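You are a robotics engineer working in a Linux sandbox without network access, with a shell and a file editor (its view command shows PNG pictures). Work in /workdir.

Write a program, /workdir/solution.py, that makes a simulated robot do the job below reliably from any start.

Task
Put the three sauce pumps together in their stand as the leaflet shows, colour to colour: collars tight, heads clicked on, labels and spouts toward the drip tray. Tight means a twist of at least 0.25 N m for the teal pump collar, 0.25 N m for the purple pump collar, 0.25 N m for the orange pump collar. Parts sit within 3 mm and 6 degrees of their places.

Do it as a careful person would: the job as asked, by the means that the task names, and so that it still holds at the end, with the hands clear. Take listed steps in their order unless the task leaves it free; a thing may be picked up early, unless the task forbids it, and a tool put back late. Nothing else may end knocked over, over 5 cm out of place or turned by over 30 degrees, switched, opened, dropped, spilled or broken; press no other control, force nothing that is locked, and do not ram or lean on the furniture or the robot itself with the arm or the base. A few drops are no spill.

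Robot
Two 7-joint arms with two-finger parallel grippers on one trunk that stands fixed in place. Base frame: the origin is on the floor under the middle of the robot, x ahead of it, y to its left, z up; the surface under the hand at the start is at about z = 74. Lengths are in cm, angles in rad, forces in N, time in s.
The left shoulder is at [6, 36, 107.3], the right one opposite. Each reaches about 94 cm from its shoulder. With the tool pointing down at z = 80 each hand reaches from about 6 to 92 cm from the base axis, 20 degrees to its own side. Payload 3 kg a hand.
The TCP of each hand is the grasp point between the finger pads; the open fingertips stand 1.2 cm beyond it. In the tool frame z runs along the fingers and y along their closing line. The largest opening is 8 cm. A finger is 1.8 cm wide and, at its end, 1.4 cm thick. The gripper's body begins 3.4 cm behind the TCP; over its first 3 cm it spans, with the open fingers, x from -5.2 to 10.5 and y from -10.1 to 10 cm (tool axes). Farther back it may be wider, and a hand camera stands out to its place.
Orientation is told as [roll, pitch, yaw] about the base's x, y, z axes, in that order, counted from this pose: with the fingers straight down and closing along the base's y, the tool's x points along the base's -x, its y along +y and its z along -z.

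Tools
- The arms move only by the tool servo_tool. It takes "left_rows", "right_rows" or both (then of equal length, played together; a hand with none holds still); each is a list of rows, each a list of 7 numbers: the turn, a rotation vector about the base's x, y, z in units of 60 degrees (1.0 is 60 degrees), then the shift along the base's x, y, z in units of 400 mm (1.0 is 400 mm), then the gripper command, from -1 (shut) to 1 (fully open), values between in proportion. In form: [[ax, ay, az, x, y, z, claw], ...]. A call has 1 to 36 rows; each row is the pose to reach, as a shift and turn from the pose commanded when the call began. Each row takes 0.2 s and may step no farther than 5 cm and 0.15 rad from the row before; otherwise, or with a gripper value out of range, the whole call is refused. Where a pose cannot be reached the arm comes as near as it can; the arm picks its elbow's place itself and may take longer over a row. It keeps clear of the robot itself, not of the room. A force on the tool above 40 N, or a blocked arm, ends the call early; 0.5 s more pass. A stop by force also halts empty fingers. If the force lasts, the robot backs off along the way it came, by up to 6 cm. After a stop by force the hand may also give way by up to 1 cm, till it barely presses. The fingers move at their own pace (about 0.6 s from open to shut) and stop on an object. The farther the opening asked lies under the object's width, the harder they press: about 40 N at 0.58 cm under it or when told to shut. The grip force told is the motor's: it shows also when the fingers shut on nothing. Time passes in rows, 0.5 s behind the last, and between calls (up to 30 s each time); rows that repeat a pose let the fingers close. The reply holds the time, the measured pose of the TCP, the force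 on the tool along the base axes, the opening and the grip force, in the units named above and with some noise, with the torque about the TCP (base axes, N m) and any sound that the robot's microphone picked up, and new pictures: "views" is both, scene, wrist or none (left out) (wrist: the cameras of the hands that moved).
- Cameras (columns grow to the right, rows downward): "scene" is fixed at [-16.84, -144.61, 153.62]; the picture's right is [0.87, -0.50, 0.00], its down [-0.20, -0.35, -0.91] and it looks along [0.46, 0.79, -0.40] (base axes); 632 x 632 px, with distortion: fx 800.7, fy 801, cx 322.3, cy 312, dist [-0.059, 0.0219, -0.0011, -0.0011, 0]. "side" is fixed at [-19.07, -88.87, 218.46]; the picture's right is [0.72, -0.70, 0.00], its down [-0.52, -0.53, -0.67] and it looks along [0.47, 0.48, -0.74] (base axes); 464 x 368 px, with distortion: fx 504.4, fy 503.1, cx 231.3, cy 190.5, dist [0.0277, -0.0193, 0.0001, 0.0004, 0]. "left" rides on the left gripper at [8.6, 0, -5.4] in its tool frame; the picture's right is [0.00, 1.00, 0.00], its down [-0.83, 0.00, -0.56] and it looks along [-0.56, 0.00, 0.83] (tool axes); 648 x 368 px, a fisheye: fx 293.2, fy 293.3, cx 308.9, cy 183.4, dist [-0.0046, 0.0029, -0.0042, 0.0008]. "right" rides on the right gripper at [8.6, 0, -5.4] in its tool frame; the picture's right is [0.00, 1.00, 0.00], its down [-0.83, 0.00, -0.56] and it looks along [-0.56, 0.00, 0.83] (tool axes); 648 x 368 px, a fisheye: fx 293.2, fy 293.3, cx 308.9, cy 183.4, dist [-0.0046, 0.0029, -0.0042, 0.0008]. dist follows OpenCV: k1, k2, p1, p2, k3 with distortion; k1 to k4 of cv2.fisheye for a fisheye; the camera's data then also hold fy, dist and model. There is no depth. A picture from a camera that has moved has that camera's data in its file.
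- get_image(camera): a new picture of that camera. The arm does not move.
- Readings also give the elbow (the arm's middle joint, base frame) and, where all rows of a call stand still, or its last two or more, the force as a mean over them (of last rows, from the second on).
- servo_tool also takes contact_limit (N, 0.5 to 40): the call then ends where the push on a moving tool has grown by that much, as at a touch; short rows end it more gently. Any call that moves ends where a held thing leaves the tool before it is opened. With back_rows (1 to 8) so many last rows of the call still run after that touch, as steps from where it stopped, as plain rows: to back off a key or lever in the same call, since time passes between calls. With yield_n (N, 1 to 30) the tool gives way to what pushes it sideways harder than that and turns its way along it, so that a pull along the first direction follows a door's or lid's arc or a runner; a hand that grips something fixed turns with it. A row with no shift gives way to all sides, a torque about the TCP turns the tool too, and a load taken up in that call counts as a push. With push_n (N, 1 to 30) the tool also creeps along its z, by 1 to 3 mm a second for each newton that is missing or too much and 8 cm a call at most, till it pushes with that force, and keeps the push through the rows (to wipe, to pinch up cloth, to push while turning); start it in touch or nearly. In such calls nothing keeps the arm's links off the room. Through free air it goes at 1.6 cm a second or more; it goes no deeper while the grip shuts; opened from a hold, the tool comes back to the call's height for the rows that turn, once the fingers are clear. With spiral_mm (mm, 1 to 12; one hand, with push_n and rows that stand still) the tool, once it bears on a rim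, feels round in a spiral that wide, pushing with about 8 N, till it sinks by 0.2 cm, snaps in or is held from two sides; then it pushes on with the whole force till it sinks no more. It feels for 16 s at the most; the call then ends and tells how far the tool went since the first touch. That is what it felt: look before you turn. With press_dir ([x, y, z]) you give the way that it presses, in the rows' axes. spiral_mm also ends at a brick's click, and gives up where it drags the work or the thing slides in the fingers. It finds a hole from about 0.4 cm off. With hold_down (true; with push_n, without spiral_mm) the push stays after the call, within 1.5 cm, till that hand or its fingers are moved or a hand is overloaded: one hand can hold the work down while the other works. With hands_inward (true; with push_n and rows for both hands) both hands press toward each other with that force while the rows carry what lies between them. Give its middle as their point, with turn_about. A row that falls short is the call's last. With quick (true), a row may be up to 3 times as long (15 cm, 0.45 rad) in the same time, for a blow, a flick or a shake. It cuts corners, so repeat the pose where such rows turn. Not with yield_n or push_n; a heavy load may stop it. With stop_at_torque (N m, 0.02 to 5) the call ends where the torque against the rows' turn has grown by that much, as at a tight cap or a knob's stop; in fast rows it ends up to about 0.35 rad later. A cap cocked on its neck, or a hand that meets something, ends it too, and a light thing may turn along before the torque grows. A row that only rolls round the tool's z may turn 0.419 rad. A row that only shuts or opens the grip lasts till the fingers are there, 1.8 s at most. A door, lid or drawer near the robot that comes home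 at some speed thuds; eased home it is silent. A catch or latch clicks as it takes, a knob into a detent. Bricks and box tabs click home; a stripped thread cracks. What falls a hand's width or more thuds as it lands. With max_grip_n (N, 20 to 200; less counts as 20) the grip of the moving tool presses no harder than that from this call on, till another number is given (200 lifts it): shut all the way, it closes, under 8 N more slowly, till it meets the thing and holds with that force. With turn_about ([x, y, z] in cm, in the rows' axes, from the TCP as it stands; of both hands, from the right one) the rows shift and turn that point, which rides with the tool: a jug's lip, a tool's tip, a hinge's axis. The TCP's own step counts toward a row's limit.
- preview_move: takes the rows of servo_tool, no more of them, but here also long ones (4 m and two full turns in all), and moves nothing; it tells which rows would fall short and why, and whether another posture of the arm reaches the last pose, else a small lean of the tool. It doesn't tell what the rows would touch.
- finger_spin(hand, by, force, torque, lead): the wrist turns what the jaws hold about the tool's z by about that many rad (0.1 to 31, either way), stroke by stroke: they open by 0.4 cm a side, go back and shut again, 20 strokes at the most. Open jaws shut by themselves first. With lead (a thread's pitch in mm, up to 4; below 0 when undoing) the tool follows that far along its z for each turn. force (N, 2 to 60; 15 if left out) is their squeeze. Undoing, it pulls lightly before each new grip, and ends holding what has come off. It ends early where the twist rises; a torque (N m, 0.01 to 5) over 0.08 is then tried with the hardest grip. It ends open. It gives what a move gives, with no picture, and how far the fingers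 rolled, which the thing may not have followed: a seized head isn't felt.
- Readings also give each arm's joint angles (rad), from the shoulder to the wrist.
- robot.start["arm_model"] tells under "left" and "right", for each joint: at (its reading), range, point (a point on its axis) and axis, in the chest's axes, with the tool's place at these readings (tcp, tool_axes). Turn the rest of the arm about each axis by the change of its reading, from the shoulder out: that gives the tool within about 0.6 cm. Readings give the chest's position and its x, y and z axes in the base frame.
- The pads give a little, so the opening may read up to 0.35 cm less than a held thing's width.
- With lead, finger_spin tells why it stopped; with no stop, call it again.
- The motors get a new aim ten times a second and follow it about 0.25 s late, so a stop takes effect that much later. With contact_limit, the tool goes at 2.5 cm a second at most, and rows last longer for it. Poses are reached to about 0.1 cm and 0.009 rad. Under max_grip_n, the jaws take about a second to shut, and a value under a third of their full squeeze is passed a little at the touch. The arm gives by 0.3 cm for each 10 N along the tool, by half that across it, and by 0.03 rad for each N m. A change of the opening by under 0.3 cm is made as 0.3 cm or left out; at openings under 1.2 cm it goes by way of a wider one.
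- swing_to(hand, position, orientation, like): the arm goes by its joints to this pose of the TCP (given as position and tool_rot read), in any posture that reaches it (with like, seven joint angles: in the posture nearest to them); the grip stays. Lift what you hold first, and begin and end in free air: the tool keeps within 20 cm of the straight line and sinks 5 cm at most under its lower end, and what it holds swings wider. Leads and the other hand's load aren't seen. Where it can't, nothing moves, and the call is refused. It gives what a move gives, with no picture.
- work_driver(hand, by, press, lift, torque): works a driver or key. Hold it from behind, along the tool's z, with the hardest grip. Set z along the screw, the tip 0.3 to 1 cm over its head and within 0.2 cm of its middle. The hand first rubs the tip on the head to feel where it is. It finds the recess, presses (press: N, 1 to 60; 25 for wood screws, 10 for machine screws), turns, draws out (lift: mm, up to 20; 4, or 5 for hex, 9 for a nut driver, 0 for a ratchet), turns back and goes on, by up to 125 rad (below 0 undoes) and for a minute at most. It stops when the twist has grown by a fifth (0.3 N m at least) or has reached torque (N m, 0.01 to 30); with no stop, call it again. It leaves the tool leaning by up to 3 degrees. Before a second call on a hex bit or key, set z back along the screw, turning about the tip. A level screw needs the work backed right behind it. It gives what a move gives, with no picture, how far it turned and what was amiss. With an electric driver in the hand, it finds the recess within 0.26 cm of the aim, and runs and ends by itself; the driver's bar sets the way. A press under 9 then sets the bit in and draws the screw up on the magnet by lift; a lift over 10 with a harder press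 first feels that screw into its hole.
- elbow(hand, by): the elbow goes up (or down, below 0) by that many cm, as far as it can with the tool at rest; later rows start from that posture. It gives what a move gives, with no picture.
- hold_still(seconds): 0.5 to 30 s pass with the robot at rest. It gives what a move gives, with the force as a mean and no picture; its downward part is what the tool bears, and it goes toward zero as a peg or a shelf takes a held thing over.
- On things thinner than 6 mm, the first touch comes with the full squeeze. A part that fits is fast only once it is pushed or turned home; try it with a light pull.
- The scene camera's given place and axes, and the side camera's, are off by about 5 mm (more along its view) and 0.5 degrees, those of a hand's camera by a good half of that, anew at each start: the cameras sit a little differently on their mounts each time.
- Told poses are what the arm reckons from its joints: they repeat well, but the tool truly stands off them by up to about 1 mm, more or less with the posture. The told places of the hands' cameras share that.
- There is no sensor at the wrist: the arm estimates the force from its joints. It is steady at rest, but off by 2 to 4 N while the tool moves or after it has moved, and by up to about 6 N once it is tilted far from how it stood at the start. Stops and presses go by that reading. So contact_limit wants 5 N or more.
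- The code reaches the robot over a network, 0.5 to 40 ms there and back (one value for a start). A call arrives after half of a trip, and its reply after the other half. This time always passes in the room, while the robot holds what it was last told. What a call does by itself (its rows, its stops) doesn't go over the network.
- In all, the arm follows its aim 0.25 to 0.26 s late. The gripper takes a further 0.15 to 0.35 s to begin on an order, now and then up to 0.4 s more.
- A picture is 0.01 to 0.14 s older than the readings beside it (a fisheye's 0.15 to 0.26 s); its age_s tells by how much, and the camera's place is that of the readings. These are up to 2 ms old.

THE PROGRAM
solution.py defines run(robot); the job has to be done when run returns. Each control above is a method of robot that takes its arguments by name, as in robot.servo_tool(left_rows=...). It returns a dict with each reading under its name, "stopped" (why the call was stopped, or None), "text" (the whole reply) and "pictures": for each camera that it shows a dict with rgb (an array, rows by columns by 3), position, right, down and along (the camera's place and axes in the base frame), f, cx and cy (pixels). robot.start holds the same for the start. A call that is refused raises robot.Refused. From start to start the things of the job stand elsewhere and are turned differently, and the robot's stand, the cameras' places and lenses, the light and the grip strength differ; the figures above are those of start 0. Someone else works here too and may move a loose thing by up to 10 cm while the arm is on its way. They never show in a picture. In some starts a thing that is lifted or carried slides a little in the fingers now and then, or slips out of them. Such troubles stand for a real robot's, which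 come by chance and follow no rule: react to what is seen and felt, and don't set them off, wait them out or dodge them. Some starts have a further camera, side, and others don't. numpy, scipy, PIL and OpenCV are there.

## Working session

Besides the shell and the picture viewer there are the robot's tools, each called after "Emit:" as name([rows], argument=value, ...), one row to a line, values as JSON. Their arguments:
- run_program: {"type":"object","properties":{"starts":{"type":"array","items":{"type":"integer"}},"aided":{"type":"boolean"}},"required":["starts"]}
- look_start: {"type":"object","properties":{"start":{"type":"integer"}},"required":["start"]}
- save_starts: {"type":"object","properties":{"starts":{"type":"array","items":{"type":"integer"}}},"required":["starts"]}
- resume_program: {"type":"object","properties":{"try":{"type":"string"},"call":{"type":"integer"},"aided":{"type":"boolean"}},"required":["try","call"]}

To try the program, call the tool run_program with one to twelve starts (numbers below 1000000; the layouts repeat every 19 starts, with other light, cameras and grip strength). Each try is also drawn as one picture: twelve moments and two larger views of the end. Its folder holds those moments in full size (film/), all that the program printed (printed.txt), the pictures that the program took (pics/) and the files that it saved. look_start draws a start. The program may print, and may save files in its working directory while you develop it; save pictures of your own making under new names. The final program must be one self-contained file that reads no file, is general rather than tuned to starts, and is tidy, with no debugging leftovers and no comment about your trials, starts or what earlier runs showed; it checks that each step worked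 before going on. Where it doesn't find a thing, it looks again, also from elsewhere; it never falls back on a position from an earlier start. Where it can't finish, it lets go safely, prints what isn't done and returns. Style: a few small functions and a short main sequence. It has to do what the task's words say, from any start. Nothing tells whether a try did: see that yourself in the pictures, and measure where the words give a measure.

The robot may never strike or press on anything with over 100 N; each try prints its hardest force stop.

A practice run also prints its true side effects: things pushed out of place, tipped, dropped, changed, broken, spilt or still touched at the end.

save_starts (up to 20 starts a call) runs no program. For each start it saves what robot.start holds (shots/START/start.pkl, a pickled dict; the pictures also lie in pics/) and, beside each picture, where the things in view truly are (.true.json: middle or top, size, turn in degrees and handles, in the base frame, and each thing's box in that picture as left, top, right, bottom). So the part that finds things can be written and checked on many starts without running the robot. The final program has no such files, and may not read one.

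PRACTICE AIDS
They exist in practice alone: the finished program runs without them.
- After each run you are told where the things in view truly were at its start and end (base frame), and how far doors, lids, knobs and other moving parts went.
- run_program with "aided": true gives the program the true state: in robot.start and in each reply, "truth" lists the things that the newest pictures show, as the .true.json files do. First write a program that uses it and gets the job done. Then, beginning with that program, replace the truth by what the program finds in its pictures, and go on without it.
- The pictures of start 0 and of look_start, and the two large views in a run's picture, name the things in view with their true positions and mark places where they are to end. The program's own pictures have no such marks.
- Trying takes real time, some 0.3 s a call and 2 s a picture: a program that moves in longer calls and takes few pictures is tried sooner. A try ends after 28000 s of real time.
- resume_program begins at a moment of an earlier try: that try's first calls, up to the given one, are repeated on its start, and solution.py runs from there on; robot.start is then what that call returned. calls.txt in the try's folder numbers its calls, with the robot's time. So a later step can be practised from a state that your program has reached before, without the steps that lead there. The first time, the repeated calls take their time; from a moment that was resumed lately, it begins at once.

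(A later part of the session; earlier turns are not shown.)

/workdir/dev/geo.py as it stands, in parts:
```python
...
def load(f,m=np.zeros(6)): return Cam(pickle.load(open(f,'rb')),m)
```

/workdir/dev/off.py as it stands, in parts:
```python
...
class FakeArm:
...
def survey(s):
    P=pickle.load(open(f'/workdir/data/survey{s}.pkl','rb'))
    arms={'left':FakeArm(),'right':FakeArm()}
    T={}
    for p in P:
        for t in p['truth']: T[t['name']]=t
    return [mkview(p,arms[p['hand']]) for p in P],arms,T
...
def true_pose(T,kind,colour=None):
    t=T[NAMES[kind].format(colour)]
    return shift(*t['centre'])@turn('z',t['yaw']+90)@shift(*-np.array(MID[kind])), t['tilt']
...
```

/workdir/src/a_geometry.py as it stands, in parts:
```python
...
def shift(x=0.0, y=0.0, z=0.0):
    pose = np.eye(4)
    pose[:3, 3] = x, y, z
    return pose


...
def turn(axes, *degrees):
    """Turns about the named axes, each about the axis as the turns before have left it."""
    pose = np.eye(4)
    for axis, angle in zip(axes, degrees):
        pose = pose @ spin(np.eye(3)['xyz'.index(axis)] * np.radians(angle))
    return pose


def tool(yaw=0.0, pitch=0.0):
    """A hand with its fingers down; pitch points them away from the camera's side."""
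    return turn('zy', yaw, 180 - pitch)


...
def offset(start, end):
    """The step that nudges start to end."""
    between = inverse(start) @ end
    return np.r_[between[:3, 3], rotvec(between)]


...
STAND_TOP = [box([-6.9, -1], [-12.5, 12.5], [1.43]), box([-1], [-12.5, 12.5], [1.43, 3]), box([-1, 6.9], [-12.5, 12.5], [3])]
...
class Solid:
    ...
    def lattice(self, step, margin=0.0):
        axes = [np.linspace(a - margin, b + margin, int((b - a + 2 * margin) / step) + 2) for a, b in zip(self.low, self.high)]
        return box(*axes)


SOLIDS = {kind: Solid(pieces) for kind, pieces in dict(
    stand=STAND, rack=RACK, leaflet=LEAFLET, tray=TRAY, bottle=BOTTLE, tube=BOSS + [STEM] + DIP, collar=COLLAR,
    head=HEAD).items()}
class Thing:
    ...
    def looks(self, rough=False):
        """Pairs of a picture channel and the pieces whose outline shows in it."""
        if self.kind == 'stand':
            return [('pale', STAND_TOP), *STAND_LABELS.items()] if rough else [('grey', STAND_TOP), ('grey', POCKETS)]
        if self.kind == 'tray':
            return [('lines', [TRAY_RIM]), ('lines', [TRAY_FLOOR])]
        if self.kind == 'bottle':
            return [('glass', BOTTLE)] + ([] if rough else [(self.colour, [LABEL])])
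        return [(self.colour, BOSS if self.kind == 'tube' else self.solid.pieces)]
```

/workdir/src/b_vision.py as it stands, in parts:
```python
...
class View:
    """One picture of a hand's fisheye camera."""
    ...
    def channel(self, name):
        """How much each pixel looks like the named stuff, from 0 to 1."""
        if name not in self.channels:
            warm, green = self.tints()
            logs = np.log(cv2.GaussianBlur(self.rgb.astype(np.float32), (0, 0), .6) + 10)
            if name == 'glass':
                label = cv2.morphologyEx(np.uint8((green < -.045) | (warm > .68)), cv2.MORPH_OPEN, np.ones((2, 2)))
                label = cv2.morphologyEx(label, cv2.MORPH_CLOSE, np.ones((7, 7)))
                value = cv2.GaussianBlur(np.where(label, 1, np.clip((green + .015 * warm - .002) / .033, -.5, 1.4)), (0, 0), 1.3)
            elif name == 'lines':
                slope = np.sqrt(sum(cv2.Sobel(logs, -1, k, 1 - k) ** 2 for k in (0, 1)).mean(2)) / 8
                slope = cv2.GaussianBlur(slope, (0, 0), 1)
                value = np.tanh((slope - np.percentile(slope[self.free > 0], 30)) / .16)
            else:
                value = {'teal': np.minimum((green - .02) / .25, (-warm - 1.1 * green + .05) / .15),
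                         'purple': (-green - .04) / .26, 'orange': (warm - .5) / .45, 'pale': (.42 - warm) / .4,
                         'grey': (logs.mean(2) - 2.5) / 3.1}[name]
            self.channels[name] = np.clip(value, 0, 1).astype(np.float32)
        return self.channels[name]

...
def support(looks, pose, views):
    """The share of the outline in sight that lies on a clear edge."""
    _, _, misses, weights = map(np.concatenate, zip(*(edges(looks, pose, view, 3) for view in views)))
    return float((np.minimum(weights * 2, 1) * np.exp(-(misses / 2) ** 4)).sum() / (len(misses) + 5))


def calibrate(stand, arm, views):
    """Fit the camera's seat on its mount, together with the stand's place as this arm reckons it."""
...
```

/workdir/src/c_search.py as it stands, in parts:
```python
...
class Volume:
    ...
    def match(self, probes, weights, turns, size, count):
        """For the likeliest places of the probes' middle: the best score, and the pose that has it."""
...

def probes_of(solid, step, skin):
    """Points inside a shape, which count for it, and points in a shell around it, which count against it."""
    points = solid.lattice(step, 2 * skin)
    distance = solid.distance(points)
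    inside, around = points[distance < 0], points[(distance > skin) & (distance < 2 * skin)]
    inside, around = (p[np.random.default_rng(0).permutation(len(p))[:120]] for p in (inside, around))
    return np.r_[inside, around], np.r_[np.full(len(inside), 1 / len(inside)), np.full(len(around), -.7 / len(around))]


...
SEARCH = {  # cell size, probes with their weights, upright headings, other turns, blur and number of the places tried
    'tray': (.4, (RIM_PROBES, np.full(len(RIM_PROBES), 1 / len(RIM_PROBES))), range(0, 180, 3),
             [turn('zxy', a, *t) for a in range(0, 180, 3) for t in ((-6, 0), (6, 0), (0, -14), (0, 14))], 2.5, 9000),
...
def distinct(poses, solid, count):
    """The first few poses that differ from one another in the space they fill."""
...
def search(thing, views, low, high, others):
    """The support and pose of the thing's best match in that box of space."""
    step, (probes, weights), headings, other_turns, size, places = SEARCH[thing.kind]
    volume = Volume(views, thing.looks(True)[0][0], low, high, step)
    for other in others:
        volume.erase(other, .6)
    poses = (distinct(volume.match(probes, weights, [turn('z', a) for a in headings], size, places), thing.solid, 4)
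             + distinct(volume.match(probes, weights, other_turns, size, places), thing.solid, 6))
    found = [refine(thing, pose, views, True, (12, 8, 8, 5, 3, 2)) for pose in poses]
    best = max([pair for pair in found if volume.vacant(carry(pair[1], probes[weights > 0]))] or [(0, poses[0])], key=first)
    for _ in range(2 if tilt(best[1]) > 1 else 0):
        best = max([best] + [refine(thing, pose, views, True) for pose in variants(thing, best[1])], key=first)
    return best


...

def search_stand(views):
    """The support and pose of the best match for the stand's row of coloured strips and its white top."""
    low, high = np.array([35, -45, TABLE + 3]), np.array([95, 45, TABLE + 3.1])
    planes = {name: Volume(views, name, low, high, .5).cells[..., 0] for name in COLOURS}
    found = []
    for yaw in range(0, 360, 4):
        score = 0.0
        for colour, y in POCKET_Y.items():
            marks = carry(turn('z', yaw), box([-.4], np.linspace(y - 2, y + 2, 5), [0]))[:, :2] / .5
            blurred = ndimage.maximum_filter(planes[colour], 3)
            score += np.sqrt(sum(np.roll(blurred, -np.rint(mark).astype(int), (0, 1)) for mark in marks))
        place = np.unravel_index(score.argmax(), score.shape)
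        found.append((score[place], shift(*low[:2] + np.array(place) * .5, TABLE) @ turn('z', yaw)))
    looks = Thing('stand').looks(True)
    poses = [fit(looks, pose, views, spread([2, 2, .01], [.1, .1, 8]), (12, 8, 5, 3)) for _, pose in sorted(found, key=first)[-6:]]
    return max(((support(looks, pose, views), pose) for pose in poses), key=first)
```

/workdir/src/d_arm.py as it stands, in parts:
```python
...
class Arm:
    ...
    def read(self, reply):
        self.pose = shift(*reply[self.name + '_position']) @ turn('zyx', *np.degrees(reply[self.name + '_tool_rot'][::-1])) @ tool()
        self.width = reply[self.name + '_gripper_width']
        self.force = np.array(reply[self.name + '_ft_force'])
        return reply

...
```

```bash
cd /workdir; python - <<'E'
p='/workdir/src/c_search.py'; s=open(p).read()
s=s[:s.index("\n\ndef search_stand")]
s=s.replace("""    'tray': (.4,""","""    'stand': (.7, probes_of(SOLIDS['stand'], 1, 1, 2), range(0, 360, 5), [], 4, 3000),
    'tray': (.4,""")
s=s.replace('''def probes_of(solid, step, skin):
    """Points inside a shape, which count for it, and points in a shell around it, which count against it."""
    points = solid.lattice(step, 2 * skin)
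''','''def probes_of(solid, step, skin, level=None):
    """Points inside a shape, which count for it, and points in a shell around it, which count against it."""
    points = solid.lattice(step, 2 * skin)
    if level:
        points[:, 2] = level
''').replace("probes_of(SOLIDS['stand'], 1, 1, 2)","probes_of(SOLIDS['stand'], 1, 1, 1.3)")
s=s.replace("""    poses = (distinct(volume.match(probes, weights, [turn('z', a) for a in headings], size, places), thing.solid, 4)
             + distinct(volume.match(probes, weights, other_turns, size, places), thing.solid, 6))
""","""    poses = [pose for turns, count in (([turn('z', a) for a in headings], 4), (other_turns, 6)) if turns
             for pose in distinct(volume.match(probes, weights, turns, size, places), thing.solid, count)]
""")
open(p,'w').write(s)
p='/workdir/src/b_vision.py'; s=open(p).read()
s=s.replace("""            elif name == 'lines':""","""            elif name == 'white':
                value = np.minimum((.4 - abs(warm)) / .2, (logs.mean(2) - np.median(logs.mean(2)[self.free > 0]) - .1) / .3)
            elif name == 'lines':""").replace(""", 'pale': (.42 - warm) / .4,
                         'grey'""",""",
                         'grey'""")
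open(p,'w').write(s)
p='/workdir/src/a_geometry.py'; s=open(p).read()
s=s.replace("('pale', STAND_TOP)","('white', STAND_TOP)")
open(p,'w').write(s)
E
cat > dev/t6.py <<'E'
exec(open('/workdir/dev/off.py').read())
for s in range(19):
    d=pickle.load(open(f'shots/{s}/start.pkl','rb')); vs=[]
    for n in ('left','right'):
        a=FakeArm(); a.pose=shift(*d[n+'_position'])@tool(); a.width=8; vs.append(View(d['pictures'][n],a))
    t=time.time(); sc,p=search(Thing('stand'),vs,[35,-45,74.6],[95,45,76.1],[])
    V,arms,T=survey(s); S,_=true_pose(T,'stand')
    out=f'{s} stand {sc:.2f} {offset(S,p)*[1,1,1,57,57,57.3]} {time.time()-t:.1f}s'
    st=Thing('stand',pose=p)
    for n,vs in (('right',V[4:8]),('left',V[8:12])):
        q=calibrate(st,arms[n],vs); out+=f' {offset(S,q)[[0,1,2,5]]*[1,1,1,57.3]} {support(st.looks(),q,vs):.2f}'
    print(out)
E
python dev/t6.py
```

```text
0 stand 0.76 [-0.61 -0.16  0.38  0.82  0.22  0.16] 0.6s [-0.05  0.02  0.31 -0.37] 0.94 [-0.17  0.03  0.31  0.43] 0.90
1 stand 0.80 [-0.25  0.07  0.    0.01 -0.   -0.07] 0.5s [ 0.05  0.05  0.03 -0.13] 0.94 [0.04 0.02 0.01 0.2 ] 0.93
2 stand 0.84 [ 0.13  0.15 -0.    0.03 -0.    0.12] 0.5s [-0.11  0.15  0.01  0.07] 0.94 [-0.05  0.11  0.02 -0.16] 0.90
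3 stand 0.80 [-0.14  0.12 -0.   -0.01 -0.01 -0.13] 0.5s [0.06 0.01 0.04 0.05] 0.94 [0.15 0.08 0.04 0.05] 0.93
4 stand 0.75 [ 0.21 -0.04 -0.1   1.6   0.83  0.44] 1.2s [ 0.04  0.07 -0.08 -0.24] 0.87 [-0.02  0.01 -0.08 -0.17] 0.86
5 stand 0.77 [-0.05 -0.01  0.    0.01 -0.   -0.  ] 0.6s [-0.09 -0.09  0.02 -0.18] 0.93 [-0.03 -0.03  0.08 -0.26] 0.89
6 stand 0.73 [ 0.02  0.06 -0.    0.01  0.01  0.13] 0.6s [-0.05  0.07  0.04  0.14] 0.93 [-0.05  0.04  0.01 -0.13] 0.93
7 stand 0.43 [  -0.1     0.02    0.6    20.05   -0.29 -178.59] 1.1s [  0.43   0.03   0.67 178.04] 0.54 [   0.4     0.1     0.68 -178.19] 0.52
8 stand 0.58 [ 0.06 -0.31  0.   -0.01 -0.    0.42] 0.6s [-0.05 -0.03  0.03 -0.17] 0.93 [-0.03  0.03  0.06 -0.04] 0.94
9 stand 0.79 [ 0.09  0.23 -0.    0.02 -0.    0.03] 0.6s [ 0.03 -0.07  0.03  0.05] 0.94 [-0.06 -0.06  0.03 -0.12] 0.93
10 stand 0.76 [-0.28 -0.16 -0.   -0.   -0.    0.02] 1.2s [-0.03 -0.01  0.02 -0.05] 0.92 [-0.08 -0.08  0.03 -0.15] 0.92
11 stand 0.79 [-0.13  0.6   0.    0.   -0.    0.05] 0.6s [-0.09 -0.03  0.   -0.23] 0.93 [-0.03 -0.    0.1  -0.02] 0.93
12 stand 0.75 [0.05 0.15 0.28 1.14 1.03 0.49] 1.2s [-0.05 -0.04  0.23 -0.63] 0.92 [-0.08  0.07  0.24  0.13] 0.88
13 stand 0.71 [ 0.03 -0.31 -0.   -0.02  0.   -0.41] 0.6s [ 0.08  0.08  0.04 -0.07] 0.89 [0.13 0.12 0.05 0.21] 0.93
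14 stand 0.73 [-0.25 -0.79  0.   -0.    0.    0.2 ] 0.5s [0.02 0.07 0.02 0.13] 0.94 [-0.03 -0.06  0.04 -0.11] 0.91
15 stand 0.68 [ 0.36 -0.21 -0.   -0.01 -0.    0.45] 0.6s [ 0.09 -0.07  0.01 -0.04] 0.94 [-0.04 -0.06  0.05 -0.17] 0.93
16 stand 0.69 [ 0.06 -0.1   0.   -0.    0.02 -0.15] 0.6s [-0.04 -0.04  0.05  0.39] 0.93 [-0.04 -0.01  0.02 -0.3 ] 0.93
17 stand 0.72 [-0.13 -0.2   0.   -0.    0.   -0.06] 0.6s [0.05 0.03 0.02 0.07] 0.90 [ 0.15 -0.01  0.05  0.02] 0.93
18 stand 0.80 [ 0.28 -0.05  0.   -0.   -0.   -0.1 ] 0.6s [-0.03  0.14 -0.    0.13] 0.93 [ 0.01 -0.01  0.02 -0.21] 0.92
```

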